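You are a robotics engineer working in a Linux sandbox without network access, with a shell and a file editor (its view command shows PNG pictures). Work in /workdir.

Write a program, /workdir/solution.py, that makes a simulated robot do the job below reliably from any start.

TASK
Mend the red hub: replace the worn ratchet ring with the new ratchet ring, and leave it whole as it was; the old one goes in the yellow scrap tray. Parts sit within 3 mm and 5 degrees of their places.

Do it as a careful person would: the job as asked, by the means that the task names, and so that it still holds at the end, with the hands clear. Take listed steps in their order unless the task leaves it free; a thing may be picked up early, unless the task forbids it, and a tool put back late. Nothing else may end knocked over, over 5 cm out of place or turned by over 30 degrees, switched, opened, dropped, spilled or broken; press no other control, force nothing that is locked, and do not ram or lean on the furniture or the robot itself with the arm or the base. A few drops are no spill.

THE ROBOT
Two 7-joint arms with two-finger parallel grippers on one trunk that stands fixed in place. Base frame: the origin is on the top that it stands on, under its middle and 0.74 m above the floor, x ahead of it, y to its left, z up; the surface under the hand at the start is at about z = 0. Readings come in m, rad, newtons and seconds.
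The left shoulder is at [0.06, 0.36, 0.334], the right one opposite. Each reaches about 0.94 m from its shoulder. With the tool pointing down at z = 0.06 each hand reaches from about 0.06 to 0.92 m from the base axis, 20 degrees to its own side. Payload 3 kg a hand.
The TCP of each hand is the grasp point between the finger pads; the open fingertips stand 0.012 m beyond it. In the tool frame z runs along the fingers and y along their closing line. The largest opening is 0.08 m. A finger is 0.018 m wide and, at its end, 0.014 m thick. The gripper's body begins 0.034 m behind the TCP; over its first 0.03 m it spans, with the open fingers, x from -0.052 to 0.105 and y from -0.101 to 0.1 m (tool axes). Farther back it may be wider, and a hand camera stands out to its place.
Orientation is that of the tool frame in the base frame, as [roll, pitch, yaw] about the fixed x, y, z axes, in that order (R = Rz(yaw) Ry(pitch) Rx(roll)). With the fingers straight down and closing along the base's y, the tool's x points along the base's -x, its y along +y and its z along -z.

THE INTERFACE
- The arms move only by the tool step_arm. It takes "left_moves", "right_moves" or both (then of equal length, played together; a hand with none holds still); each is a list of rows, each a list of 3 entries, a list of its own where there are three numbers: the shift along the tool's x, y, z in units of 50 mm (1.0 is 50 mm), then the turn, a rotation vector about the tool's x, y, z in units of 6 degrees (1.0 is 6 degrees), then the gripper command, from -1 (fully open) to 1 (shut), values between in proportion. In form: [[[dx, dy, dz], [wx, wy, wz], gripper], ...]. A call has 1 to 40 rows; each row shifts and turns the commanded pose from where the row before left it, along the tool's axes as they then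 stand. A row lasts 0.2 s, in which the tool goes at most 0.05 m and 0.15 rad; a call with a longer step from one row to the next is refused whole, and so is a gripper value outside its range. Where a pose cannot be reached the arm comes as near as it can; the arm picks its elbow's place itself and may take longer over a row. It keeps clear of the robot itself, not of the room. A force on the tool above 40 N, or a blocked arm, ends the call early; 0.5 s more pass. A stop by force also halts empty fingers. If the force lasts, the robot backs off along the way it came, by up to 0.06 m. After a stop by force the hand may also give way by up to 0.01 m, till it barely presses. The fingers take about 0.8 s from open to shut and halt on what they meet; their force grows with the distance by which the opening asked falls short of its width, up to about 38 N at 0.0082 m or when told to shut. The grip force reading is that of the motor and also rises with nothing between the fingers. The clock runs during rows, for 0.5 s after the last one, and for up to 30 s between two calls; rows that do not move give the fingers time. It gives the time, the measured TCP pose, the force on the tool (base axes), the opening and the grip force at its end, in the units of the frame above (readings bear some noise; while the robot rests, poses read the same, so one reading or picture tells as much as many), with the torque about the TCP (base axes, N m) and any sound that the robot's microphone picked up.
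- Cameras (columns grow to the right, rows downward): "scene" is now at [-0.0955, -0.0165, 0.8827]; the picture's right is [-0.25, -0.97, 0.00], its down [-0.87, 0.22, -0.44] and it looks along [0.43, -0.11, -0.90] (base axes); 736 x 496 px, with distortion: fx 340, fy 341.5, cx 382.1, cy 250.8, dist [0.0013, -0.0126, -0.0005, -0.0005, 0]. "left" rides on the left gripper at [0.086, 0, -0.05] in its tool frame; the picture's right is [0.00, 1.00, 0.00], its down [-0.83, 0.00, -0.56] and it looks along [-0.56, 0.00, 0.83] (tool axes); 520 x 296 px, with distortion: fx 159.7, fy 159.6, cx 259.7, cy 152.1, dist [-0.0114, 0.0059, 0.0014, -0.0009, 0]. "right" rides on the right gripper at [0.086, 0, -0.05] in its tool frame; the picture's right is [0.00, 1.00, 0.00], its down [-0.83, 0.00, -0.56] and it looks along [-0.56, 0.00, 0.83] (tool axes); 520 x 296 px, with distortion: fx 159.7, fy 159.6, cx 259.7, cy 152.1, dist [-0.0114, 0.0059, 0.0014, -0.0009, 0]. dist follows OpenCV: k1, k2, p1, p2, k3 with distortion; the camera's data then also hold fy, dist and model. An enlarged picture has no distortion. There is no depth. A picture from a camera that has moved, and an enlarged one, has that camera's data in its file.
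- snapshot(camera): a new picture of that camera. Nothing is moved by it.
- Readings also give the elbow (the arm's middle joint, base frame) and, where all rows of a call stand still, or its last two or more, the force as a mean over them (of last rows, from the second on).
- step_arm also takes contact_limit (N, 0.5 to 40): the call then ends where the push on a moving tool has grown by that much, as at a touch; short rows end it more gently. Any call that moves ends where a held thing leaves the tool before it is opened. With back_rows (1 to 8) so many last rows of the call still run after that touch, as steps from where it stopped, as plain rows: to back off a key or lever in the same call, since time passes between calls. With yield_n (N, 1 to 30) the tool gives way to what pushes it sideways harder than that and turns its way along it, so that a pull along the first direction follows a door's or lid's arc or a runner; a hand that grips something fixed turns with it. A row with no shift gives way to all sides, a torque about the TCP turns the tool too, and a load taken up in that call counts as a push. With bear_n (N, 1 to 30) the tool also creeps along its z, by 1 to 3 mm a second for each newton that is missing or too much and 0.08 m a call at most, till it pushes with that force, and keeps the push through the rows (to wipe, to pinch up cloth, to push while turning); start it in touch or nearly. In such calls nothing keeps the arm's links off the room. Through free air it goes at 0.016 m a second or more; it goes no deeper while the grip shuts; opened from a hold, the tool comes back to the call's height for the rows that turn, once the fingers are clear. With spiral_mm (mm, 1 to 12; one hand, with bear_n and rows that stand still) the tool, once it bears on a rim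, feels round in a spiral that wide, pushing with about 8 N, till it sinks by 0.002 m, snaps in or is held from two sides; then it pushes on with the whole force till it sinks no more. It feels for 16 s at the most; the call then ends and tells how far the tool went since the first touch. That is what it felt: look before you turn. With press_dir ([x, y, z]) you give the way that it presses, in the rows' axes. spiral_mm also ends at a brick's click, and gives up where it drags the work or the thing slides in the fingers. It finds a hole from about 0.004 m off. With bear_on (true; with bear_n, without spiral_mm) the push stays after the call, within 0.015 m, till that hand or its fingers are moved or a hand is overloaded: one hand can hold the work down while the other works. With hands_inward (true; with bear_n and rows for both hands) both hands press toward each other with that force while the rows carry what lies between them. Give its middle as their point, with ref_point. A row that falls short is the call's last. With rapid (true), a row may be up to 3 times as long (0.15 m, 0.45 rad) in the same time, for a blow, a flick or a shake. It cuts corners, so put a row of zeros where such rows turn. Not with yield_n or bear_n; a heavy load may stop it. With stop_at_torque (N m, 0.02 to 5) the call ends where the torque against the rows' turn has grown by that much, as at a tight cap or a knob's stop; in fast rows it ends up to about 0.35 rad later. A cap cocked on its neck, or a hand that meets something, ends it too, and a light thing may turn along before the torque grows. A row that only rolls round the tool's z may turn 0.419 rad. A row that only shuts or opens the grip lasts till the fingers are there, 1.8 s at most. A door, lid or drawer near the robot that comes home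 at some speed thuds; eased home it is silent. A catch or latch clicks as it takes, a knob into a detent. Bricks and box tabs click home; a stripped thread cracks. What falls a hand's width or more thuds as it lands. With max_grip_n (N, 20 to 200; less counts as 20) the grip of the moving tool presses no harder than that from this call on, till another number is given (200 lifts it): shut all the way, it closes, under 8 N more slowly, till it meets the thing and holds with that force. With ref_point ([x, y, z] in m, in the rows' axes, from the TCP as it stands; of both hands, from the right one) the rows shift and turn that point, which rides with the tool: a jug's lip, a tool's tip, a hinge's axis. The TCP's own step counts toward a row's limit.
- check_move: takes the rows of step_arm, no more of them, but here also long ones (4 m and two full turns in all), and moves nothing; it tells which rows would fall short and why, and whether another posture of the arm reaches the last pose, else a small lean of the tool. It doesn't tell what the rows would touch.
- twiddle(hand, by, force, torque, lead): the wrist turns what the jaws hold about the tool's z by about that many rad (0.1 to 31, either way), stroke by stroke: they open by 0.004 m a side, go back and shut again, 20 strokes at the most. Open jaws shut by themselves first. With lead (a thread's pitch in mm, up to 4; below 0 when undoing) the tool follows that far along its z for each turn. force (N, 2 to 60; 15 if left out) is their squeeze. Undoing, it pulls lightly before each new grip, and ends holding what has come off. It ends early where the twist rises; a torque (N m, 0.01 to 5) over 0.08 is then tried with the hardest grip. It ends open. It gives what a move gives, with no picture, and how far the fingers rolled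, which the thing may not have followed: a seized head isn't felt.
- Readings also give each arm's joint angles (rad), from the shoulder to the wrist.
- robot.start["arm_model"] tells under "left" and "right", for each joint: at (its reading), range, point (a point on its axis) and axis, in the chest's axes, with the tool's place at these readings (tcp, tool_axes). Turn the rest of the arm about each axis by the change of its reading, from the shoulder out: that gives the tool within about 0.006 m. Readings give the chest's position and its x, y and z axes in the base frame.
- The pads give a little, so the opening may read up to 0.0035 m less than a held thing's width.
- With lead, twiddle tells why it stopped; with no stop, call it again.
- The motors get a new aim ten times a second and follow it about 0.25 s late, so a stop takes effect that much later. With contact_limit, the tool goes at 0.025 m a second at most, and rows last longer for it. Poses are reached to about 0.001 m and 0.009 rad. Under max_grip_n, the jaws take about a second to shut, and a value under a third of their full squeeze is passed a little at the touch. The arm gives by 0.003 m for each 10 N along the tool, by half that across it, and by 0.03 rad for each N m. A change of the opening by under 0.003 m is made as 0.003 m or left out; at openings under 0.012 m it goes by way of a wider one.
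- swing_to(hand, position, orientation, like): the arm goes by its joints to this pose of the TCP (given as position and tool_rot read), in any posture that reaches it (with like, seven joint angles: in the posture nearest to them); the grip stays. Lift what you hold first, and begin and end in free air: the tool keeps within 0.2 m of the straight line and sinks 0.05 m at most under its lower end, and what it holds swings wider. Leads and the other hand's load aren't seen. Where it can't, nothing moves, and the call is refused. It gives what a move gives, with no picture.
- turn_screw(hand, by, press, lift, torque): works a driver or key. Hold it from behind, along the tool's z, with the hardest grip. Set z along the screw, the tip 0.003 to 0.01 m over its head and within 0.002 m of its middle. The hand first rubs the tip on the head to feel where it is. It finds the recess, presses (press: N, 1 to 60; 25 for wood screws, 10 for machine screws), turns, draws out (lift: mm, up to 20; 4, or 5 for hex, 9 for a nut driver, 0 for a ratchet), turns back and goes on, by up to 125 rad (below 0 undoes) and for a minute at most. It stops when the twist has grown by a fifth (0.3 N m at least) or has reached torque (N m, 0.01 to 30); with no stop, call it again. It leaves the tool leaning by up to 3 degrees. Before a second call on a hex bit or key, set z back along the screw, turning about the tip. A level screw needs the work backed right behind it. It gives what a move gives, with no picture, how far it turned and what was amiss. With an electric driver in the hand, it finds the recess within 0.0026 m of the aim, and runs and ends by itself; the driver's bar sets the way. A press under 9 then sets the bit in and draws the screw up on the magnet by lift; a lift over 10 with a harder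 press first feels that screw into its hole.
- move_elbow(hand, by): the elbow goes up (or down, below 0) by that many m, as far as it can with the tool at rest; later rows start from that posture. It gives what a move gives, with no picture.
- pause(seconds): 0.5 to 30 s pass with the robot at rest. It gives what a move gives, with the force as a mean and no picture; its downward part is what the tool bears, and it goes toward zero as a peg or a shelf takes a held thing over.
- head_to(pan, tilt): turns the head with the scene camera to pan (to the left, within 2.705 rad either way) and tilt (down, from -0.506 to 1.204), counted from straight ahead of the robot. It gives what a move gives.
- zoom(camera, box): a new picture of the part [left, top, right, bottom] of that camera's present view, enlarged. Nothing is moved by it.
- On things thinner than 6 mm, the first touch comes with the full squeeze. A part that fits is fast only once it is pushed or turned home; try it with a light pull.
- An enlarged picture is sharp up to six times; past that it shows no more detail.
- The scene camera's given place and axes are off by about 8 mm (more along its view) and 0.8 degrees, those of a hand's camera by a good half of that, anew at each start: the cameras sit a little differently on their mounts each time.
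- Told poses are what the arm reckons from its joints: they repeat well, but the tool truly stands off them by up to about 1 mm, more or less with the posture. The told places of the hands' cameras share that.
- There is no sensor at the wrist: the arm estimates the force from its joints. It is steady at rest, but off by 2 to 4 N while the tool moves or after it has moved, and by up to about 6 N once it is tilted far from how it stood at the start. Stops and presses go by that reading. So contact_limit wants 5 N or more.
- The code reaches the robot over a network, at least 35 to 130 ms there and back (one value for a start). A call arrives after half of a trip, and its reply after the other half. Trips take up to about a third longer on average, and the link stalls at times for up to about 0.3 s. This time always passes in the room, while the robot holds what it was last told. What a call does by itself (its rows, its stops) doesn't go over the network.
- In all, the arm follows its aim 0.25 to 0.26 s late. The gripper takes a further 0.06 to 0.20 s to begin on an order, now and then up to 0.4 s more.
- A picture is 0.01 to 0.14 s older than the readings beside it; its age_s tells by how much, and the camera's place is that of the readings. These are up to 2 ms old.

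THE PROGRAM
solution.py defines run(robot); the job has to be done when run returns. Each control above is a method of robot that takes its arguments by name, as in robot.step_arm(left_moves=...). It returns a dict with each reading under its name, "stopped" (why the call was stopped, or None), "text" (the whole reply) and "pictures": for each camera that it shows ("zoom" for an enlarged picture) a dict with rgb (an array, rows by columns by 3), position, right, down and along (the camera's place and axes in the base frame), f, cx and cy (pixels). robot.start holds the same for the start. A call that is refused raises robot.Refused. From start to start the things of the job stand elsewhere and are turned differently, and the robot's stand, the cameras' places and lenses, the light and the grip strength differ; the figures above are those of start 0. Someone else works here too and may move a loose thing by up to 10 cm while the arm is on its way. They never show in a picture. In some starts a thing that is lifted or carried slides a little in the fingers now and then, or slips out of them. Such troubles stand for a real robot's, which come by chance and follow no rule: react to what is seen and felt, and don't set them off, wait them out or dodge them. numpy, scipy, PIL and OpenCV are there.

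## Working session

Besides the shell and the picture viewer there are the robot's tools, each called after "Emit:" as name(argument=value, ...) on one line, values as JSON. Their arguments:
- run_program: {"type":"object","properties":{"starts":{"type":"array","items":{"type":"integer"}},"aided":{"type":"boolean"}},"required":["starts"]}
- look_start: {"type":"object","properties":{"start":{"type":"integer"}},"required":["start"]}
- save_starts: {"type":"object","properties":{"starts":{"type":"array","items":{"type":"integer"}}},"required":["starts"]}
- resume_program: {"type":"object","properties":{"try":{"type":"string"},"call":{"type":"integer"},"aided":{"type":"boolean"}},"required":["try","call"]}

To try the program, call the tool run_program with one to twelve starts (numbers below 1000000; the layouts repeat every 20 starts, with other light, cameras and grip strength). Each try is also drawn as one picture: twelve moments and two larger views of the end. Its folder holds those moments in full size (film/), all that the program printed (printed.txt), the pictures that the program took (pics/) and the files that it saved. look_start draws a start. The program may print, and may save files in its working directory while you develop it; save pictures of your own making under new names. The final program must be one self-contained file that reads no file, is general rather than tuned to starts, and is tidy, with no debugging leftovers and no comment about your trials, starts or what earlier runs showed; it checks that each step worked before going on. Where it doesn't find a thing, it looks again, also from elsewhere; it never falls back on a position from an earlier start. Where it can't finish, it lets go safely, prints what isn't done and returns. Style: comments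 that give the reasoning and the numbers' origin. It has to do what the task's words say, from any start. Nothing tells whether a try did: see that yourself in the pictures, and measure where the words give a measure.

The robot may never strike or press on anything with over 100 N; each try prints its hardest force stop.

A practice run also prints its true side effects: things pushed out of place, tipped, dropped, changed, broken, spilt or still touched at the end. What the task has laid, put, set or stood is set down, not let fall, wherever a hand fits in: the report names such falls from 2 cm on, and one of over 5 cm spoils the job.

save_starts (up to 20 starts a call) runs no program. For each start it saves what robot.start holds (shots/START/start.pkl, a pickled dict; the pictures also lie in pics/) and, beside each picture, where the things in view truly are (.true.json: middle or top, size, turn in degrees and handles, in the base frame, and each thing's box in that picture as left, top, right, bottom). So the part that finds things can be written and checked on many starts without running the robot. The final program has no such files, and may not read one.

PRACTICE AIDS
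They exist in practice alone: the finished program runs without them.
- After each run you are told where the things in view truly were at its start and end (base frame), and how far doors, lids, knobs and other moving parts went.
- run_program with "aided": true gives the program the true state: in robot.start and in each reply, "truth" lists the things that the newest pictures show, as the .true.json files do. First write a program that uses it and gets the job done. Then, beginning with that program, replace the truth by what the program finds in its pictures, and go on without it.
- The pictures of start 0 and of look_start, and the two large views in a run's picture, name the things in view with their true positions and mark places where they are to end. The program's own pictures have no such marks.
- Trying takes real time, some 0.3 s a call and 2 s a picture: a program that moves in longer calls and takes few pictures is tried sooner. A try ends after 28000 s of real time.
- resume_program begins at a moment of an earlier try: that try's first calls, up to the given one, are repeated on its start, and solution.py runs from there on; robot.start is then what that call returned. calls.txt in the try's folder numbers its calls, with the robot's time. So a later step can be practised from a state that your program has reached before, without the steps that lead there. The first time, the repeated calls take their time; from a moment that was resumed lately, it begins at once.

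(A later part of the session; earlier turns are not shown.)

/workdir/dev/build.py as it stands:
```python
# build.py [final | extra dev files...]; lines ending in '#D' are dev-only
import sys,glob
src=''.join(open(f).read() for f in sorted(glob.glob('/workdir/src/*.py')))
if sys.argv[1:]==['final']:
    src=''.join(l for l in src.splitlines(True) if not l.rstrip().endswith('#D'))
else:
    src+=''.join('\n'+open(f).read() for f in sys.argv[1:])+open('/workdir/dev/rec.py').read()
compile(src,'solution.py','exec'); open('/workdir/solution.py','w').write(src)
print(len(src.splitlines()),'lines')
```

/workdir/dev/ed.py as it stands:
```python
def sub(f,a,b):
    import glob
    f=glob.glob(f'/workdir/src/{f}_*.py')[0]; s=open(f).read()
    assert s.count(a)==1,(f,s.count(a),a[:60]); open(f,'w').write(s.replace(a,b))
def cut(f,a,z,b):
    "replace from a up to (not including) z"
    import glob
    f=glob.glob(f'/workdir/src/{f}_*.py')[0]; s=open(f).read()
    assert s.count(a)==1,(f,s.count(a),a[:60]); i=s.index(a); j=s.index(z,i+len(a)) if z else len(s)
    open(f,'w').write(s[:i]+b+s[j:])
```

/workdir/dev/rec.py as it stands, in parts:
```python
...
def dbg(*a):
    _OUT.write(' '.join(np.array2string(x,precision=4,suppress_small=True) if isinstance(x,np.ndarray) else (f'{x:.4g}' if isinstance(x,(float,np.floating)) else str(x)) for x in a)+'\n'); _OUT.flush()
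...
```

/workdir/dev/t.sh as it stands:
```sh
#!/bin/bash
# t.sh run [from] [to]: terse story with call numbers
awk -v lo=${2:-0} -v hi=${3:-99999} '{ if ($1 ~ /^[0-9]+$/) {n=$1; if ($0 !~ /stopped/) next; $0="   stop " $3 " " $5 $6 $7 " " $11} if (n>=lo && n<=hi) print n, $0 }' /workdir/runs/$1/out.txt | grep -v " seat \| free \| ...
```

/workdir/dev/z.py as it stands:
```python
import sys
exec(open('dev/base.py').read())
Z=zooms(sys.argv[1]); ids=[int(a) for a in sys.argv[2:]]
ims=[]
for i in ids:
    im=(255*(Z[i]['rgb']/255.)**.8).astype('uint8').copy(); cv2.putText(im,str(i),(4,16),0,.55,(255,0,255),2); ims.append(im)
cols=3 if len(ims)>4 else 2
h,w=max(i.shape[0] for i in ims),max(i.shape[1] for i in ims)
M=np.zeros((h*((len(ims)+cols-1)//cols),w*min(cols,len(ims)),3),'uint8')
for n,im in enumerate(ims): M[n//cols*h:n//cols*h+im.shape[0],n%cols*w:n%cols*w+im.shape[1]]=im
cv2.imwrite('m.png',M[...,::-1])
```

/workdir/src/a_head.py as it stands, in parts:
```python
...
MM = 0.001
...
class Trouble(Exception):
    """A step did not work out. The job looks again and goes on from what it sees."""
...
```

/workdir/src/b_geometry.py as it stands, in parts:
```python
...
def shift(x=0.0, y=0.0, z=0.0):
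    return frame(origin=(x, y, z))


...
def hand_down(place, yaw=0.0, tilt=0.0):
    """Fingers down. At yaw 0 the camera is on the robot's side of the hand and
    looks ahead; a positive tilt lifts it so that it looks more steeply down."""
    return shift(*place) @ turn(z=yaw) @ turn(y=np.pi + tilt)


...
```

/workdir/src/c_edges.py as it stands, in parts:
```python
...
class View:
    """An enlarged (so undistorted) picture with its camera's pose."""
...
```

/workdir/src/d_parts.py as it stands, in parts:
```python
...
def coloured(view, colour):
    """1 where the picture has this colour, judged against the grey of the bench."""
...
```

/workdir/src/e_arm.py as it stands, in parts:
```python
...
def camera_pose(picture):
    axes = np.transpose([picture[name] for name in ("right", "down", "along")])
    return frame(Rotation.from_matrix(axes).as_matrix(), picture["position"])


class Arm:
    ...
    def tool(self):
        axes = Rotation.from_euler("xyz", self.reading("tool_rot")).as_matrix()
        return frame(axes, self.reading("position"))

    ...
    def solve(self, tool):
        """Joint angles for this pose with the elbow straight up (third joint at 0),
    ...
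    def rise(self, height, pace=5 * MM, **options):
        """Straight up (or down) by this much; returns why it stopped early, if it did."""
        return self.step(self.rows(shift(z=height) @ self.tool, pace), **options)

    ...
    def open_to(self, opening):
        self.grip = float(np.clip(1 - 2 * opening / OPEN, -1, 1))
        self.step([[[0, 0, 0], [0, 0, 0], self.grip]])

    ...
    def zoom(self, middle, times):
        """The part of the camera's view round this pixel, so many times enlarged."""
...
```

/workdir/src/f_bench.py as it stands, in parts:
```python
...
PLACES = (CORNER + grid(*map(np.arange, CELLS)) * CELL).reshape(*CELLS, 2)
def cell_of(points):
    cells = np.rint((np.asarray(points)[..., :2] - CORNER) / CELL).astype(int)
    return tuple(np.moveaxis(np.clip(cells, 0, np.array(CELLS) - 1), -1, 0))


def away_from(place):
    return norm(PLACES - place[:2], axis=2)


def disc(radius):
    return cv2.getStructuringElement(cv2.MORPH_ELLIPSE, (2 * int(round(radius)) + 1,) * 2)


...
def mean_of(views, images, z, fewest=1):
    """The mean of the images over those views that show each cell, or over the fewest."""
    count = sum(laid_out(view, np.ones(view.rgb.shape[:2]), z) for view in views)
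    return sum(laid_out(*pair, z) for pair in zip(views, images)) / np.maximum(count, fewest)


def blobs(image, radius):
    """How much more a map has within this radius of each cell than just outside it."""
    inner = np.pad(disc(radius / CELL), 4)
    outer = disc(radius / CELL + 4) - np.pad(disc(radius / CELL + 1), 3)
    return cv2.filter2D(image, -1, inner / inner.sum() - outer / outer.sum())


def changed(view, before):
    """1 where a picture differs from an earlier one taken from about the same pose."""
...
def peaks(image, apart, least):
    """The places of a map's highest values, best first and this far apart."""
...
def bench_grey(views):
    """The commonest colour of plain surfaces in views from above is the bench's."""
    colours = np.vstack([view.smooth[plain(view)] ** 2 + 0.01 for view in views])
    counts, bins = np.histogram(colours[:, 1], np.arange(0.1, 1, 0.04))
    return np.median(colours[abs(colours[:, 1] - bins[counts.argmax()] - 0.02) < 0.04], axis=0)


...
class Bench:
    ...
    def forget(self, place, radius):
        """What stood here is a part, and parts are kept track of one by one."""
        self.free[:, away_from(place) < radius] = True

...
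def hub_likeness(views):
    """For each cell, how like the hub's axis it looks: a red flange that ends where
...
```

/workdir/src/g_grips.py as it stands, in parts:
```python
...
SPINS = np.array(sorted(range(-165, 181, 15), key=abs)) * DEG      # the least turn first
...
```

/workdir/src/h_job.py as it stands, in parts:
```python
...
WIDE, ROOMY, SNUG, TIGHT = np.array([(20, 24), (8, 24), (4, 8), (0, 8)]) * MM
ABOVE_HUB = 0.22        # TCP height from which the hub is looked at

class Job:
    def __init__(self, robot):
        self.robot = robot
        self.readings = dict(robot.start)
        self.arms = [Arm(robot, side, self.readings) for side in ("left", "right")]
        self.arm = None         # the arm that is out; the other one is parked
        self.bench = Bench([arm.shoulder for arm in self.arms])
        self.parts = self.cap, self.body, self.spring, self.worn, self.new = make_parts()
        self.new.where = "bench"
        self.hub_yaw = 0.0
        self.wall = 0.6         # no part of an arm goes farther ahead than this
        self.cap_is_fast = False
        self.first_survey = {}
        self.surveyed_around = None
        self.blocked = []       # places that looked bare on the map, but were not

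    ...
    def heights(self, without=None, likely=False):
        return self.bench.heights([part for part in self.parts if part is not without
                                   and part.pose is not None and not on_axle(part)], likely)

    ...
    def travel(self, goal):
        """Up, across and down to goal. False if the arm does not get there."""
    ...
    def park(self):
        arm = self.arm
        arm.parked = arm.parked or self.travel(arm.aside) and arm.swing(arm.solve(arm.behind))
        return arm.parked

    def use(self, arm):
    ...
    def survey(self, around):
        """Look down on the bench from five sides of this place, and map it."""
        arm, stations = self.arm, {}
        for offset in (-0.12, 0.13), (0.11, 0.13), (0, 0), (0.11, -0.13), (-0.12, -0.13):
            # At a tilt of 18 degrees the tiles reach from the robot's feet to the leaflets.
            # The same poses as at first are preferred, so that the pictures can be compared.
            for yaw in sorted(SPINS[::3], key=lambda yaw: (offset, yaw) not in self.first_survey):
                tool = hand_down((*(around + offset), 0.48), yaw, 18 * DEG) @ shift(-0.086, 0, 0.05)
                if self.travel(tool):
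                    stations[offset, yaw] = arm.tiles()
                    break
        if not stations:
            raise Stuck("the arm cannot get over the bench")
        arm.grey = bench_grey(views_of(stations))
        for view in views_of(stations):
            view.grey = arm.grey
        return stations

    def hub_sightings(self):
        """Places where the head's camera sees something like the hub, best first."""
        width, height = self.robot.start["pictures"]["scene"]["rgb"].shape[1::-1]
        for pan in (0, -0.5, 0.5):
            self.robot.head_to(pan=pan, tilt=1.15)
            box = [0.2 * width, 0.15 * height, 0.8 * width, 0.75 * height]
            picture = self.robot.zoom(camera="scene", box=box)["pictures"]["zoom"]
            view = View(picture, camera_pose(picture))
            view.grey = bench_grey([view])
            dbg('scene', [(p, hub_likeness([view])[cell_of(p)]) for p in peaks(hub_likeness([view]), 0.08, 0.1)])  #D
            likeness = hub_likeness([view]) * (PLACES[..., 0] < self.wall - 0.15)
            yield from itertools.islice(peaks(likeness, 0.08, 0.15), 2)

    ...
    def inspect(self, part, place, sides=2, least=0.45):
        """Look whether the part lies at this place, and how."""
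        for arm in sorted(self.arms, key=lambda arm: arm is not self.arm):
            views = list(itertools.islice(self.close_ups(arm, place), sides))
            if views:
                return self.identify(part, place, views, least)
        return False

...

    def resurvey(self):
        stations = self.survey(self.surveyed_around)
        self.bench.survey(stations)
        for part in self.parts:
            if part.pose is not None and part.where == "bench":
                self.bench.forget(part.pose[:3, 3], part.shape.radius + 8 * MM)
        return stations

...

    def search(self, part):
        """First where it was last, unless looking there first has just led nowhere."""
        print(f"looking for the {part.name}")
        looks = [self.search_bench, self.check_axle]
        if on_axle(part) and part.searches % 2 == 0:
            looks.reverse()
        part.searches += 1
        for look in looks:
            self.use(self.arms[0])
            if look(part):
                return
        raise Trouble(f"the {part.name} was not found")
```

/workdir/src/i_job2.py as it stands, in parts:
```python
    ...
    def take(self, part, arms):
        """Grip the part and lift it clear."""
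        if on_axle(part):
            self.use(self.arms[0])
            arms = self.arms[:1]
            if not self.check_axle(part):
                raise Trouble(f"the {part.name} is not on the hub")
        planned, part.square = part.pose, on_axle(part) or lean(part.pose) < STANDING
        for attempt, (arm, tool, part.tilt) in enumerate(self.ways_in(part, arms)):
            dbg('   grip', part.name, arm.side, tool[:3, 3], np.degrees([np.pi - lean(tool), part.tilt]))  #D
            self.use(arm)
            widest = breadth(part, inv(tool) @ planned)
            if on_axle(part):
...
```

```bash
cd /workdir && python3 - <<'E'
exec(open('dev/ed.py').read())
sub('h','''        self.first_survey = {}
''','''        self.first_overview = []
        self.first_survey = self.last_survey = {}
''')
sub('h','''        for offset in (-0.12, 0.13), (0.11, 0.13), (0, 0), (0.11, -0.13), (-0.12, -0.13):
''','''        for x, y in around + [(-0.12, 0.13), (0.11, 0.13), (0, 0), (0.11, -0.13), (-0.12, -0.13)]:
''')
sub('h','lambda yaw: (offset, yaw) not in','lambda yaw: (x, y, yaw) not in')
sub('h','hand_down((*(around + offset), 0.48), yaw','hand_down((x, y, 0.48), yaw')
sub('h','stations[offset, yaw] =','stations[x, y, yaw] =')
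cut('h','''    def hub_sightings(self):''','''            self.use(self.arms[0])
            self.first_survey''','''    def overview(self):
        """The whole bench, as the head's camera sees it while the arms are parked."""
        width, height = self.robot.start["pictures"]["scene"]["rgb"].shape[1::-1]
        box, views = [0.2 * width, 0.15 * height, 0.8 * width, 0.75 * height], []
        for pan in (0, -0.7, 0.7):
            self.robot.head_to(pan=pan, tilt=1.15)
            picture = self.robot.zoom(camera="scene", box=box)["pictures"]["zoom"]
            views.append(View(picture, camera_pose(picture)))
            views[-1].grey = bench_grey(views[-1:])
        return views

    def hub_sightings(self):
        """Places where the head's camera sees something like the hub, best first."""
        self.first_overview = self.overview()
        for view in self.first_overview:
            dbg('scene', [(p, hub_likeness([view])[cell_of(p)]) for p in peaks(hub_likeness([view]), 0.08, 0.1)])  #D
            likeness = hub_likeness([view]) * (PLACES[..., 0] < self.wall - 0.15)
            yield from itertools.islice(peaks(likeness, 0.08, 0.15), 2)

    def arms_for(self, place):
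        """An arm works best about half a metre from its shoulder."""
        return sorted(self.arms, key=lambda arm: abs(norm(place - arm.shoulder[:2]) - 0.5))

    def find_hub(self):
        """Roughly with the head's camera, better from above, and finely close up."""
        for place in self.hub_sightings():
            self.arms = self.arms_for(place)
''')
cut('h','''    def resurvey(self):''','''    def search(self, part):''','''    def resurvey(self, further=None):
        """Map the bench round the hub anew, or add the bench round a further place."""
        if further is None:
            self.last_survey = self.survey(self.surveyed_around)
        else:
            self.last_survey = self.last_survey | self.survey(further)
        self.bench.survey(self.last_survey)
        for part in self.parts:
            if part.pose is not None and part.where == "bench":
                self.bench.forget((part.pose @ part.middle)[:3, 3], part.shape.radius + 8 * MM)
        return self.last_survey

    def novelty(self, part, pairs, fewest):
        """For each cell, how much it looks as if the part had come there: a patch of its
        size, best in its colour, that differs between these new and old pictures."""
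        news = [changed(view, before) * (0.4 + 0.6 * coloured(view, part.colour)) for view, before in pairs]
        news = mean_of([view for view, _ in pairs], news, part.height / 2, fewest)
        merit = blobs(news, part.shape.radius) * (away_from(self.bench.hub[:3, 3]) > 0.02)
        for other in self.parts:
            if other.pose is not None:
                merit[away_from((other.pose @ other.middle)[:3, 3]) < other.shape.radius + 8 * MM] *= 0.2
        return merit

    def search_bench(self, part):
        """Look closely where the bench has changed since the start, and
        first near where the part was lost. A fallen part rolls some 0.3 m."""
        pairs = [pair for key, views in self.resurvey().items()
                 for pair in zip(views, self.first_survey.get(key, []))]
        if not pairs:
            return False
        merit = self.novelty(part, pairs, 3) / (1 + (away_from(part.near) / 0.3) ** 2)
        merit *= cv2.dilate((self.heights() > 0).astype(np.uint8), disc(2))
        dbg('likely', part.name, ' '.join('(%.3f,%.3f)%.2f' % (*p, merit[cell_of(p)]) for p in itertools.islice(peaks(merit, 0.03, 0.02), 5)))  #D
        # Print on a leaflet can agree with a part by 0.5, but it has not changed by 0.2.
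        return any(self.inspect(part, place, least=max(0.38, 0.7 - merit[cell_of(place)]))
                   for place in itertools.islice(peaks(merit, 0.03, 0.07), 4))

    def search_afar(self, part):
        """Far from the hub, only the head's camera has seen the bench before."""
        self.park()
        merit = self.novelty(part, list(zip(self.overview(), self.first_overview)), 1)
        for place, radius in [(self.bench.hub[:3, 3], FAR)] + [(arm.shoulder, 0.14) for arm in self.arms]:
            merit[away_from(place) < radius] = 0
        dbg('afar', part.name, ' '.join('(%.3f,%.3f)%.2f' % (*p, merit[cell_of(p)]) for p in itertools.islice(peaks(merit, 0.05, 0.02), 5)))  #D
        for place in itertools.islice(peaks(merit * (PLACES[..., 0] < self.wall), 0.05, 0.1), 2):
            middle = np.array([self.surveyed_around[0], np.clip(place[1], -0.5, 0.5)])
            self.use(self.arms_for(place)[0])
            self.resurvey(middle)
            if self.inspect(part, place, least=0.4):
                return True
        return False

''')
sub('h','''        for look in looks:
            self.use''','''        for look in looks + [self.search_afar]:
            self.use''')
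sub('h','''ABOVE_HUB = 0.22 ''','''FAR = 0.25              # nearer to the hub, several of the survey's pictures show each place
ABOVE_HUB = 0.22 ''')
E
cat > dev/plant.py <<'E'

DROP_N=0
_sd=Job.set_down; _PL={}
def _set_down(s,p,*a,**k):
    if p.name not in _PL and _r.random()<PLANT_P:
        kind=_r.choice(KINDS); _PL[p.name]=kind; u=_r.uniform; sg=_r.choice([-1,1]); hub=s.bench.hub[:2,3]
        off,z={'plate':((u(-.02,.02),sg*u(.06,.075)),.06),'leaflet':((u(.2,.22),u(-.05,.12)),.08),'tray':((u(.07,.15),-.065),.05),
               'holder':((u(-.05,.03),-.215),.06),'far':((u(.2,.25),u(.42,.5)),.08),'pads':((u(-.08,.18),u(.23,.33)),.06)}[kind]
        for yaw in sorted(SPINS[::3],key=lambda y:abs(abs(y)-(1.57 if kind in('plate','holder') else 0))):
            t=hand_down((*(hub+off),.42 if kind in('far','leaflet','holder') else .3),yaw)
            if s.arm.solve(shift(z=z-t[2,3])@t) is not None and s.travel(t):
                s.arm.rise(.24-t[2,3],20*MM); s.arm.rise(z-.24,4*MM,contact_limit=6); dbg('## PLANT',kind,p.name,s.arm.tool[:3,3])
                s.arm.open_to(s.arm.opening+.012); s.arm.rise(t[2,3]-.045-s.arm.tool[2,3],20*MM); s.arm.open_to(0)
                raise Trouble("the part slipped out of the fingers")
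    return _sd(s,p,*a,**k)
Job.set_down=_set_down
PLANT_P=.6
KINDS=['plate','leaflet','tray','holder','far','far','pads']
E
python3 dev/build.py dev/drop.py dev/plant.py
```

```text
2045 lines
```

Emit:
run_program(starts=[124,126,130,133,135,136], aided=true)

```text
start 124: the program ran to its end; ended at 1190 s after 657 calls; force stops 0; side effects: hs scrap was pushed out of place; picture: runs/028_start124/film.png
truly, at the start (base frame, m): new ratchet ring middle [0.403, -0.209, 0.005], turned -114.0 degrees; black freehub body middle [0.26, -0.215, 0.14], turned -90.0 degrees; axle end cap middle [0.26, -0.215, 0.168], turned -90.0 degrees; scrap top [0.37, -0.36, 0.004], turned -90.0 degrees; sprocket cluster middle [0.28, -0.606, 0.072], turned 90.0 degrees; twenty-one-tooth sprocket middle [0.282, -0.525, 0.054], turned 180.0 degrees; seventeen-tooth sprocket middle [0.281, -0.485, 0.046], turned 180.0 degrees; fifteen-tooth sprocket middle [0.28, -0.564, 0.042], turned -90.0 degrees; nineteen-tooth sprocket middle [0.282, -0.645, 0.05], turned 180.0 degrees; hub service leaflet middle [0.56, -0.235, 0.133], turned -84.0 degrees; sprocket holder middle [0.28, -0.565, 0.019], turned -90.0 degrees; yellow scrap tray middle [0.37, -0.36, 0.015], turned -90.0 degrees; cassette leaflet middle [0.584, -0.755, 0.133], turned -90.0 degrees; bike computer middle [0.44, 0.04, 0.009], turned -90.0 degrees
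truly, at the end (base frame, m): 
the part slipped out of the fingers
looking for the end cap
the part slipped out of the fingers
looking for the freehub body
the part slipped out of the fingers
looking for the spring
the part slipped out of the fingers
looking for the worn ring
the fingers missed the worn ring
looking for the worn ring
something has moved where the worn ring was to go
the job has stopped: no yellow tray was found
Not done: the worn ring has to go in the tray.
Not done: the new ring has to go on the hub.
Not done: the spring has to go on the hub.
Not done: the freehub body has to go on the hub.
Not done: the end cap has to go on the hub.
Not done: the end cap has to be pressed home.

start 126: the program ran to its end; ended at 510 s after 364 calls; force stops 0; side effects: none; picture: runs/028_start126/film.png
truly, at the start (base frame, m): new ratchet ring middle [0.161, -0.097, 0.005], turned -36.0 degrees; black freehub body middle [0.31, -0.215, 0.14], turned -90.0 degrees; axle end cap middle [0.31, -0.215, 0.168], turned -90.0 degrees; scrap top [0.42, -0.36, 0.004], turned -90.0 degrees; seventeen-tooth sprocket middle [0.331, -0.485, 0.046], turned 180.0 degrees; bike computer middle [0.49, 0.04, 0.009], turned -90.0 degrees; twenty-one-tooth sprocket middle [0.332, -0.525, 0.054], turned 180.0 degrees; hub service leaflet middle [0.623, -0.261, 0.133], turned -86.0 degrees; sprocket cluster middle [0.33, -0.606, 0.072], turned 90.0 degrees; short silver riser middle [0.38, 0.04, 0.005], turned -90.0 degrees; fifteen-tooth sprocket middle [0.33, -0.564, 0.042], turned -90.0 degrees; yellow scrap tray middle [0.42, -0.36, 0.015], turned -90.0 degrees; grey arm pad middle [0.39, 0.127, 0.011], turned -90.0 degrees; sprocket holder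 middle [0.33, -0.565, 0.019], turned -90.0 degrees; nineteen-tooth sprocket middle [0.332, -0.645, 0.05], turned 180.0 degrees; tall red riser middle [0.26, 0.04, 0.01], turned -90.0 degrees
truly, at the end (base frame, m): black freehub body middle [0.31, -0.215, 0.14], turned -90.0 degrees; axle end cap middle [0.31, -0.215, 0.168], turned -89.0 degrees; worn ratchet ring middle [0.413, -0.336, 0.009], turned -135.0 degrees; scrap top [0.42, -0.36, 0.004], turned -90.0 degrees
The hub is mended, and the worn ring lies in the scrap tray.

start 130: the program ran to its end; ended at 945 s after 654 calls; force stops 0; side effects: none; picture: runs/028_start130/film.png
truly, at the start (base frame, m): new ratchet ring middle [0.189, -0.042, 0.005], turned 88.0 degrees; black freehub body middle [0.31, -0.115, 0.14], turned -90.0 degrees; axle end cap middle [0.31, -0.115, 0.168], turned -90.0 degrees; scrap top [0.42, -0.26, 0.004], turned -90.0 degrees; hub service leaflet middle [0.633, -0.121, 0.133], turned -90.0 degrees; bike computer middle [0.49, 0.14, 0.009], turned -90.0 degrees; sprocket cluster middle [0.33, -0.506, 0.072], turned 90.0 degrees; twenty-one-tooth sprocket middle [0.332, -0.425, 0.054], turned 180.0 degrees; seventeen-tooth sprocket middle [0.331, -0.385, 0.046], turned 180.0 degrees; fifteen-tooth sprocket middle [0.33, -0.464, 0.042], turned -90.0 degrees; nineteen-tooth sprocket middle [0.332, -0.545, 0.05], turned 180.0 degrees; short silver riser middle [0.38, 0.14, 0.005], turned -90.0 degrees; sprocket holder middle [0.33, -0.465, 0.019], turned -90.0 degrees; grey arm pad middle [0.39, 0.227, 0.011], turned -90.0 degrees
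truly, at the end (base frame, m): black freehub body middle [0.31, -0.115, 0.14], turned -75.0 degrees; axle end cap middle [0.31, -0.115, 0.168], turned 93.0 degrees; worn ratchet ring middle [0.417, -0.257, 0.009], turned -90.0 degrees; scrap top [0.42, -0.26, 0.004], turned -90.0 degrees
the part slipped out of the fingers
looking for the end cap
the part slipped out of the fingers
looking for the spring
the spring is no longer where it was
looking for the spring
The hub is mended, and the worn ring lies in the scrap tray.

start 133: the program ran to its end; ended at 1557 s after 1054 calls; force stops 0; side effects: none; picture: runs/028_start133/film.png
truly, at the start (base frame, m): new ratchet ring middle [0.21, -0.234, 0.005], turned -153.0 degrees; black freehub body middle [0.31, -0.215, 0.14], turned -90.0 degrees; axle end cap middle [0.31, -0.215, 0.168], turned -90.0 degrees; scrap top [0.42, -0.36, 0.004], turned -90.0 degrees; twenty-one-tooth sprocket middle [0.332, -0.525, 0.054], turned 180.0 degrees; seventeen-tooth sprocket middle [0.331, -0.485, 0.046], turned 180.0 degrees; sprocket cluster middle [0.33, -0.606, 0.072], turned 90.0 degrees; hub service leaflet middle [0.613, -0.245, 0.133], turned -97.0 degrees; fifteen-tooth sprocket middle [0.33, -0.565, 0.042], turned -90.0 degrees; bike computer middle [0.49, 0.04, 0.009], turned -90.0 degrees; nineteen-tooth sprocket middle [0.332, -0.645, 0.05], turned 180.0 degrees; yellow scrap tray middle [0.42, -0.36, 0.015], turned -90.0 degrees; sprocket holder middle [0.33, -0.565, 0.019], turned -90.0 degrees
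truly, at the end (base frame, m): 
the part slipped out of the fingers
looking for the end cap
the part slipped out of the fingers
looking for the freehub body
the part slipped out of the fingers
looking for the spring
the part slipped out of the fingers
looking for the worn ring
the part slipped out of the fingers
looking for the worn ring
the new ring is no longer where it was
looking for the new ring
looking for the freehub body
the part slipped out of the fingers
looking for the freehub body
The hub is mended, and the worn ring lies in the scrap tray.

start 135: the program ran to its end; ended at 1178 s after 707 calls; force stops 0; side effects: none; picture: runs/028_start135/film.png
truly, at the start (base frame, m): new ratchet ring middle [0.222, -0.273, 0.005], turned 162.0 degrees; black freehub body middle [0.31, -0.265, 0.14], turned -90.0 degrees; axle end cap middle [0.31, -0.265, 0.168], turned -90.0 degrees; scrap top [0.42, -0.41, 0.004], turned -90.0 degrees; twenty-one-tooth sprocket middle [0.332, -0.575, 0.054], turned 180.0 degrees; sprocket cluster middle [0.33, -0.656, 0.072], turned 90.0 degrees; seventeen-tooth sprocket middle [0.331, -0.535, 0.046], turned 180.0 degrees; fifteen-tooth sprocket middle [0.33, -0.614, 0.042], turned -90.0 degrees; hub service leaflet middle [0.599, -0.282, 0.133], turned -93.0 degrees; bike computer middle [0.49, -0.01, 0.009], turned -90.0 degrees; nineteen-tooth sprocket middle [0.332, -0.695, 0.05], turned 180.0 degrees; short silver riser middle [0.38, -0.01, 0.005], turned -90.0 degrees
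truly, at the end (base frame, m): black freehub body middle [0.31, -0.265, 0.14], turned -90.0 degrees; axle end cap middle [0.31, -0.265, 0.168], turned -103.0 degrees; worn ratchet ring middle [0.407, -0.416, 0.009], turned 135.0 degrees; scrap top [0.42, -0.41, 0.004], turned -90.0 degrees
the part slipped out of the fingers
looking for the end cap
the part slipped out of the fingers
looking for the spring
the part slipped out of the fingers
looking for the worn ring
the spring is no longer where it was
looking for the spring
The hub is mended, and the worn ring lies in the scrap tray.

start 136: the program ran to its end; ended at 852 s after 553 calls; force stops 0; side effects: none; picture: runs/028_start136/film.png
truly, at the start (base frame, m): new ratchet ring middle [0.19, -0.135, 0.005], turned -43.0 degrees; black freehub body middle [0.31, -0.165, 0.14], turned -90.0 degrees; axle end cap middle [0.31, -0.165, 0.168], turned -90.0 degrees; scrap top [0.42, -0.31, 0.004], turned -90.0 degrees; sprocket cluster middle [0.33, -0.556, 0.072], turned 90.0 degrees; hub service leaflet middle [0.609, -0.199, 0.133], turned -88.0 degrees; twenty-one-tooth sprocket middle [0.332, -0.475, 0.054], turned 180.0 degrees; seventeen-tooth sprocket middle [0.331, -0.435, 0.046], turned 180.0 degrees; fifteen-tooth sprocket middle [0.33, -0.514, 0.042], turned -90.0 degrees; nineteen-tooth sprocket middle [0.332, -0.595, 0.05], turned 180.0 degrees; bike computer middle [0.49, 0.09, 0.009], turned -90.0 degrees; sprocket holder middle [0.33, -0.515, 0.019], turned -90.0 degrees; short silver riser middle [0.38, 0.09, 0.005], turned -90.0 degrees
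truly, at the end (base frame, m): black freehub body middle [0.31, -0.165, 0.14], turned 0.0 degrees; axle end cap middle [0.31, -0.165, 0.168], turned -95.0 degrees; worn ratchet ring middle [0.417, -0.312, 0.009], turned -90.0 degrees; scrap top [0.42, -0.31, 0.004], turned -90.0 degrees
the part slipped out of the fingers
looking for the end cap
the part slipped out of the fingers
looking for the spring
The hub is mended, and the worn ring lies in the scrap tray.
```

```bash
cd /workdir && python3 dev/build.py final; for d in runs/028*; do echo $d; grep -h "PLANT\|^afar" $d/out.txt | cut -c1-140; done
```

```text
1936 lines
runs/028_start124
## PLANT far end cap [0.5006 0.2232 0.0801]
## PLANT far freehub body [0.4887 0.2157 0.0801]
## PLANT tray worn ring [ 0.3784 -0.28    0.0481]
runs/028_start126
runs/028_start130
## PLANT leaflet end cap [ 0.5204 -0.1111  0.0801]
## PLANT far spring [0.5501 0.3649 0.0798]
runs/028_start133
## PLANT leaflet end cap [ 0.5122 -0.1941  0.0794]
## PLANT leaflet freehub body [ 0.5275 -0.161   0.0797]
## PLANT plate spring [ 0.313  -0.2834  0.0732]
## PLANT pads worn ring [0.2879 0.0721 0.0598]
runs/028_start135
## PLANT plate end cap [ 0.3144 -0.3352  0.0796]
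## PLANT leaflet spring [ 0.5221 -0.1822  0.0797]
## PLANT leaflet worn ring [ 0.5112 -0.1867  0.0796]
runs/028_start136
## PLANT plate end cap [ 0.3057 -0.1031  0.1145]
## PLANT pads spring [0.3489 0.0824 0.0597]
```

```bash
cd /workdir && W=110 dev/t.sh 028_start124 330 2000 | grep -v "teeth\|likely\|File\|Not done\|~~\|self\.\|NOTRUTH" | head -64
```

```text
363 ## RIGHT identify worn ring [1.1 0.3 -1.3] lean 0 true [0.385, -0.279, 0.005] 0
363 grip worn ring left [0.382 -0.278 0.014] [15. 15.]
380 stop l [0.382,-0.279,0.018] 0.041
381 grip worn ring left [0.386 -0.278 0.016] [30. 30.]
381 grip worn ring left [0.383 -0.279 0.014] [15. 15.]
399 ## the fingers missed the worn ring
438 ## RIGHT identify worn ring [1.1 0.3 -1.3] lean 0 true [0.385, -0.278, 0.005] 0
438 grip worn ring left [0.382 -0.277 0.014] [15. 15.]
453 stop l [0.382,-0.278,0.040] 0.042
454 grip worn ring left [0.383 -0.279 0.014] [15. 15.]
471 grip worn ring right [0.382 -0.277 0.014] [15. 15.]
515 stop r [0.382,-0.277,0.040] 0.042
516 grip worn ring left [0.383 -0.278 0.014] [15. 15.]
549 stop l [0.382,-0.278,0.018] 0.042
552 down worn ring left [0.367 -0.355 0.022] [15. 0.]
601 ## something has moved where the worn ring was to go
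628 ## the job has stopped: no yellow tray was found
628 Traceback (most recent call last):
628 yield
628 job.mend()
628 raise Stuck("no yellow tray was found")
628 <run_path>.Stuck: no yellow tray was found
628 
628 down worn ring left [0.288 -0.084 0.018] [15. 0.]
640 stop l [0.288,-0.084,0.018] 0.031
657 ## cpu 254.3 calls 658
```

```bash
cd /workdir && Z=$(awk '$2=="zoom" && (($1>363 && $1<400)||($1>438&&$1<575)) {print $1}' runs/028_start124/out.txt | head -9); echo $Z; python3 dev/z.py 028_start124 $Z; awk '$1>=392 && $1<=399 || $1>=462 && $1<=474|| $1>=547 && $1<=572' runs/028_start124/out.txt | grep step_\\\|swing | cut -c1-135
```

```text
377 393 451 467 495 497 498 499 500
  392 step_ l 693.9 [0.3825, -0.2797, 0.0596] [0.1, -1.3, 2.0] 0.0417 [1.04, 0.91, 0.02] 
  394 step_ l 698.1 [0.3831, -0.2798, 0.0271] [1.1, 0.6, 1.0] 0.0417 [1.03, 0.98, 0.03] 
  395 step_ l 699.8 [0.3816, -0.2796, 0.0191] [2.2, 0.0, 2.4] 0.0417 [1.03, 0.99, 0.03] 
  396 step_ l 701.1 [0.3833, -0.2804, 0.018] [-1.0, 0.8, 6.6] 0.0414 [1.03, 1.0, 0.03] 
  397 step_ l 706.7 [0.3838, -0.2806, 0.0182] [0.5, -0.1, 7.2] 0.0322 [1.03, 1.0, 0.03] 
  398 step_ l 708.4 [0.3838, -0.2803, 0.0183] [0.2, 1.1, 3.9] 0.0442 [1.03, 1.0, 0.03] 
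  399 step_ l 710.2 [0.3826, -0.2792, 0.0597] [0.2, -1.1, -0.4] 0.0442 [1.03, 0.92, 0.03] 
  462 step_ l 842.8 [0.3828, -0.2805, 0.1575] [1.7, -0.7, 2.7] 0.042 [1.02, 0.71, 0.04] 
  463 step_ l 851.5 [0.3828, -0.2806, 0.0784] [1.0, 0.6, 2.0] 0.042 [1.02, 0.84, 0.05] 
  464 step_ l 852.5 [0.3827, -0.2807, 0.0749] [0.8, -0.5, 1.1] 0.042 [1.02, 0.85, 0.05] 
  465 step_ l 854.4 [0.3832, -0.2793, 0.0638] [-0.8, -1.2, 2.2] 0.042 [1.01, 0.87, 0.05] 
  466 step_ l 855.4 [0.383, -0.2795, 0.0602] [-0.7, -1.3, 2.2] 0.042 [1.01, 0.88, 0.05] 
  468 step_ l 859.6 [0.3824, -0.2792, 0.0261] [0.1, -0.3, 1.0] 0.042 [1.01, 0.94, 0.06] 
  469 step_ l 861.1 [0.3831, -0.2793, 0.0194] [0.1, -0.9, 1.5] 0.042 [1.01, 0.96, 0.06] 
  470 step_ l 862.4 [0.3835, -0.2801, 0.018] [-1.0, 1.1, 7.0] 0.0417 [1.01, 0.97, 0.06] 
  471 step_ l 864.8 [0.3832, -0.2798, 0.0597] [-0.6, -1.2, 1.1] 0.042 [1.01, 0.88, 0.06] 
  472 step_ l 867.9 [0.3836, -0.2786, 0.3199] [1.1, 0.1, 0.1] 0.042 [1.0, 0.56, 0.05] 
  473 swing l 869.2 [0.399, -0.2036, 0.3489] [-0.8, -2.2, -0.5] 0.042 [0.94, 0.33, 0.04] 
  474 swing l 870.6 [0.3994, -0.122, 0.3648] [-0.7, -0.7, 1.6] 0.042 [0.89, 0.1, 0.02] 
  547 step_ l 1015 [0.3826, -0.2771, 0.0266] [2.0, -0.6, 1.0] 0.042 [1.02, 0.97, 0.05] 
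  548 step_ l 1016 [0.3824, -0.2782, 0.0191] [0.9, -1.0, 1.3] 0.042 [1.02, 0.99, 0.05] 
  549 step_ l 1018 [0.3824, -0.2783, 0.0184] [0.4, -1.7, 0.7] 0.042 [1.02, 0.99, 0.05] stopped in row 3 (left hand): the force on the t
  550 step_ l 1023 [0.3823, -0.2784, 0.0185] [-1.0, -1.7, 1.2] 0.0319 [1.02, 0.99, 0.05] 
  551 step_ l 1025 [0.3826, -0.2773, 0.0316] [1.0, -0.1, -2.5] 0.0319 [1.02, 0.96, 0.05] 
  552 step_ l 1027 [0.3827, -0.2777, 0.0439] [0.5, 1.3, -1.6] 0.0319 [1.02, 0.94, 0.05] 
  553 step_ l 1032 [0.3837, -0.2785, 0.3408] [2.0, 0.4, 0.1] 0.0319 [1.0, 0.61, 0.05] 
  554 swing l 1033 [0.403, -0.2023, 0.3666] [1.1, -2.6, -0.4] 0.0319 [0.92, 0.39, 0.04] 
  555 swing l 1034 [0.4072, -0.1196, 0.3816] [-0.5, -1.2, -0.4] 0.0319 [0.86, 0.17, 0.01] 
  556 swing l 1036 [0.395, -0.0353, 0.3825] [0.5, -2.2, 0.4] 0.0319 [0.81, -0.05, -0.02] 
  557 swing l 1037 [0.3678, 0.0458, 0.3692] [0.9, -0.4, -0.4] 0.0319 [0.7, -0.27, 0.01] 
  558 swing l 1038 [0.3298, 0.1201, 0.3398] [2.1, -0.6, -1.5] 0.0319 [0.65, -0.49, -0.02] 
  559 swing l 1040 [0.3314, 0.1253, 0.3157] [-0.5, 0.3, -0.1] 0.0319 [0.7, -0.53, -0.0] 
  560 swing l 1042 [0.3317, 0.1259, 0.3161] [0.4, 1.7, -1.4] 0.0319 [0.76, -0.59, -0.0] 
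  561 swing l 1044 [0.3301, 0.12, 0.3199] [-1.4, 1.6, -2.5] 0.0319 [0.83, -0.65, -0.01] 
  562 swing l 1046 [0.3646, 0.0517, 0.3392] [-0.7, 2.5, -1.9] 0.0319 [0.87, -0.41, 0.0] 
  563 swing l 1048 [0.3917, -0.0214, 0.3655] [0.1, 2.2, -3.3] 0.0319 [0.88, -0.2, 0.04] 
  564 swing l 1049 [0.409, -0.0981, 0.3757] [-1.0, 4.1, -2.3] 0.0319 [0.9, 0.01, 0.09] 
  565 swing l 1050 [0.4158, -0.1732, 0.3742] [-1.5, 3.1, -1.3] 0.0319 [1.01, 0.22, 0.04] 
  566 swing l 1051 [0.4105, -0.243, 0.36] [0.5, 3.0, -1.7] 0.0319 [1.05, 0.43, 0.07] 
  567 swing l 1053 [0.3938, -0.3048, 0.3343] [0.5, 3.7, -1.4] 0.0319 [1.15, 0.64, 0.04] 
  568 swing l 1054 [0.3671, -0.3542, 0.2996] [-0.8, 2.9, -0.8] 0.0319 [1.2, 0.84, 0.04] 
  570 step_ l 1057 [0.3662, -0.3556, 0.0688] [-1.6, 2.5, -2.7] 0.0319 [1.21, 1.09, 0.01] 
```

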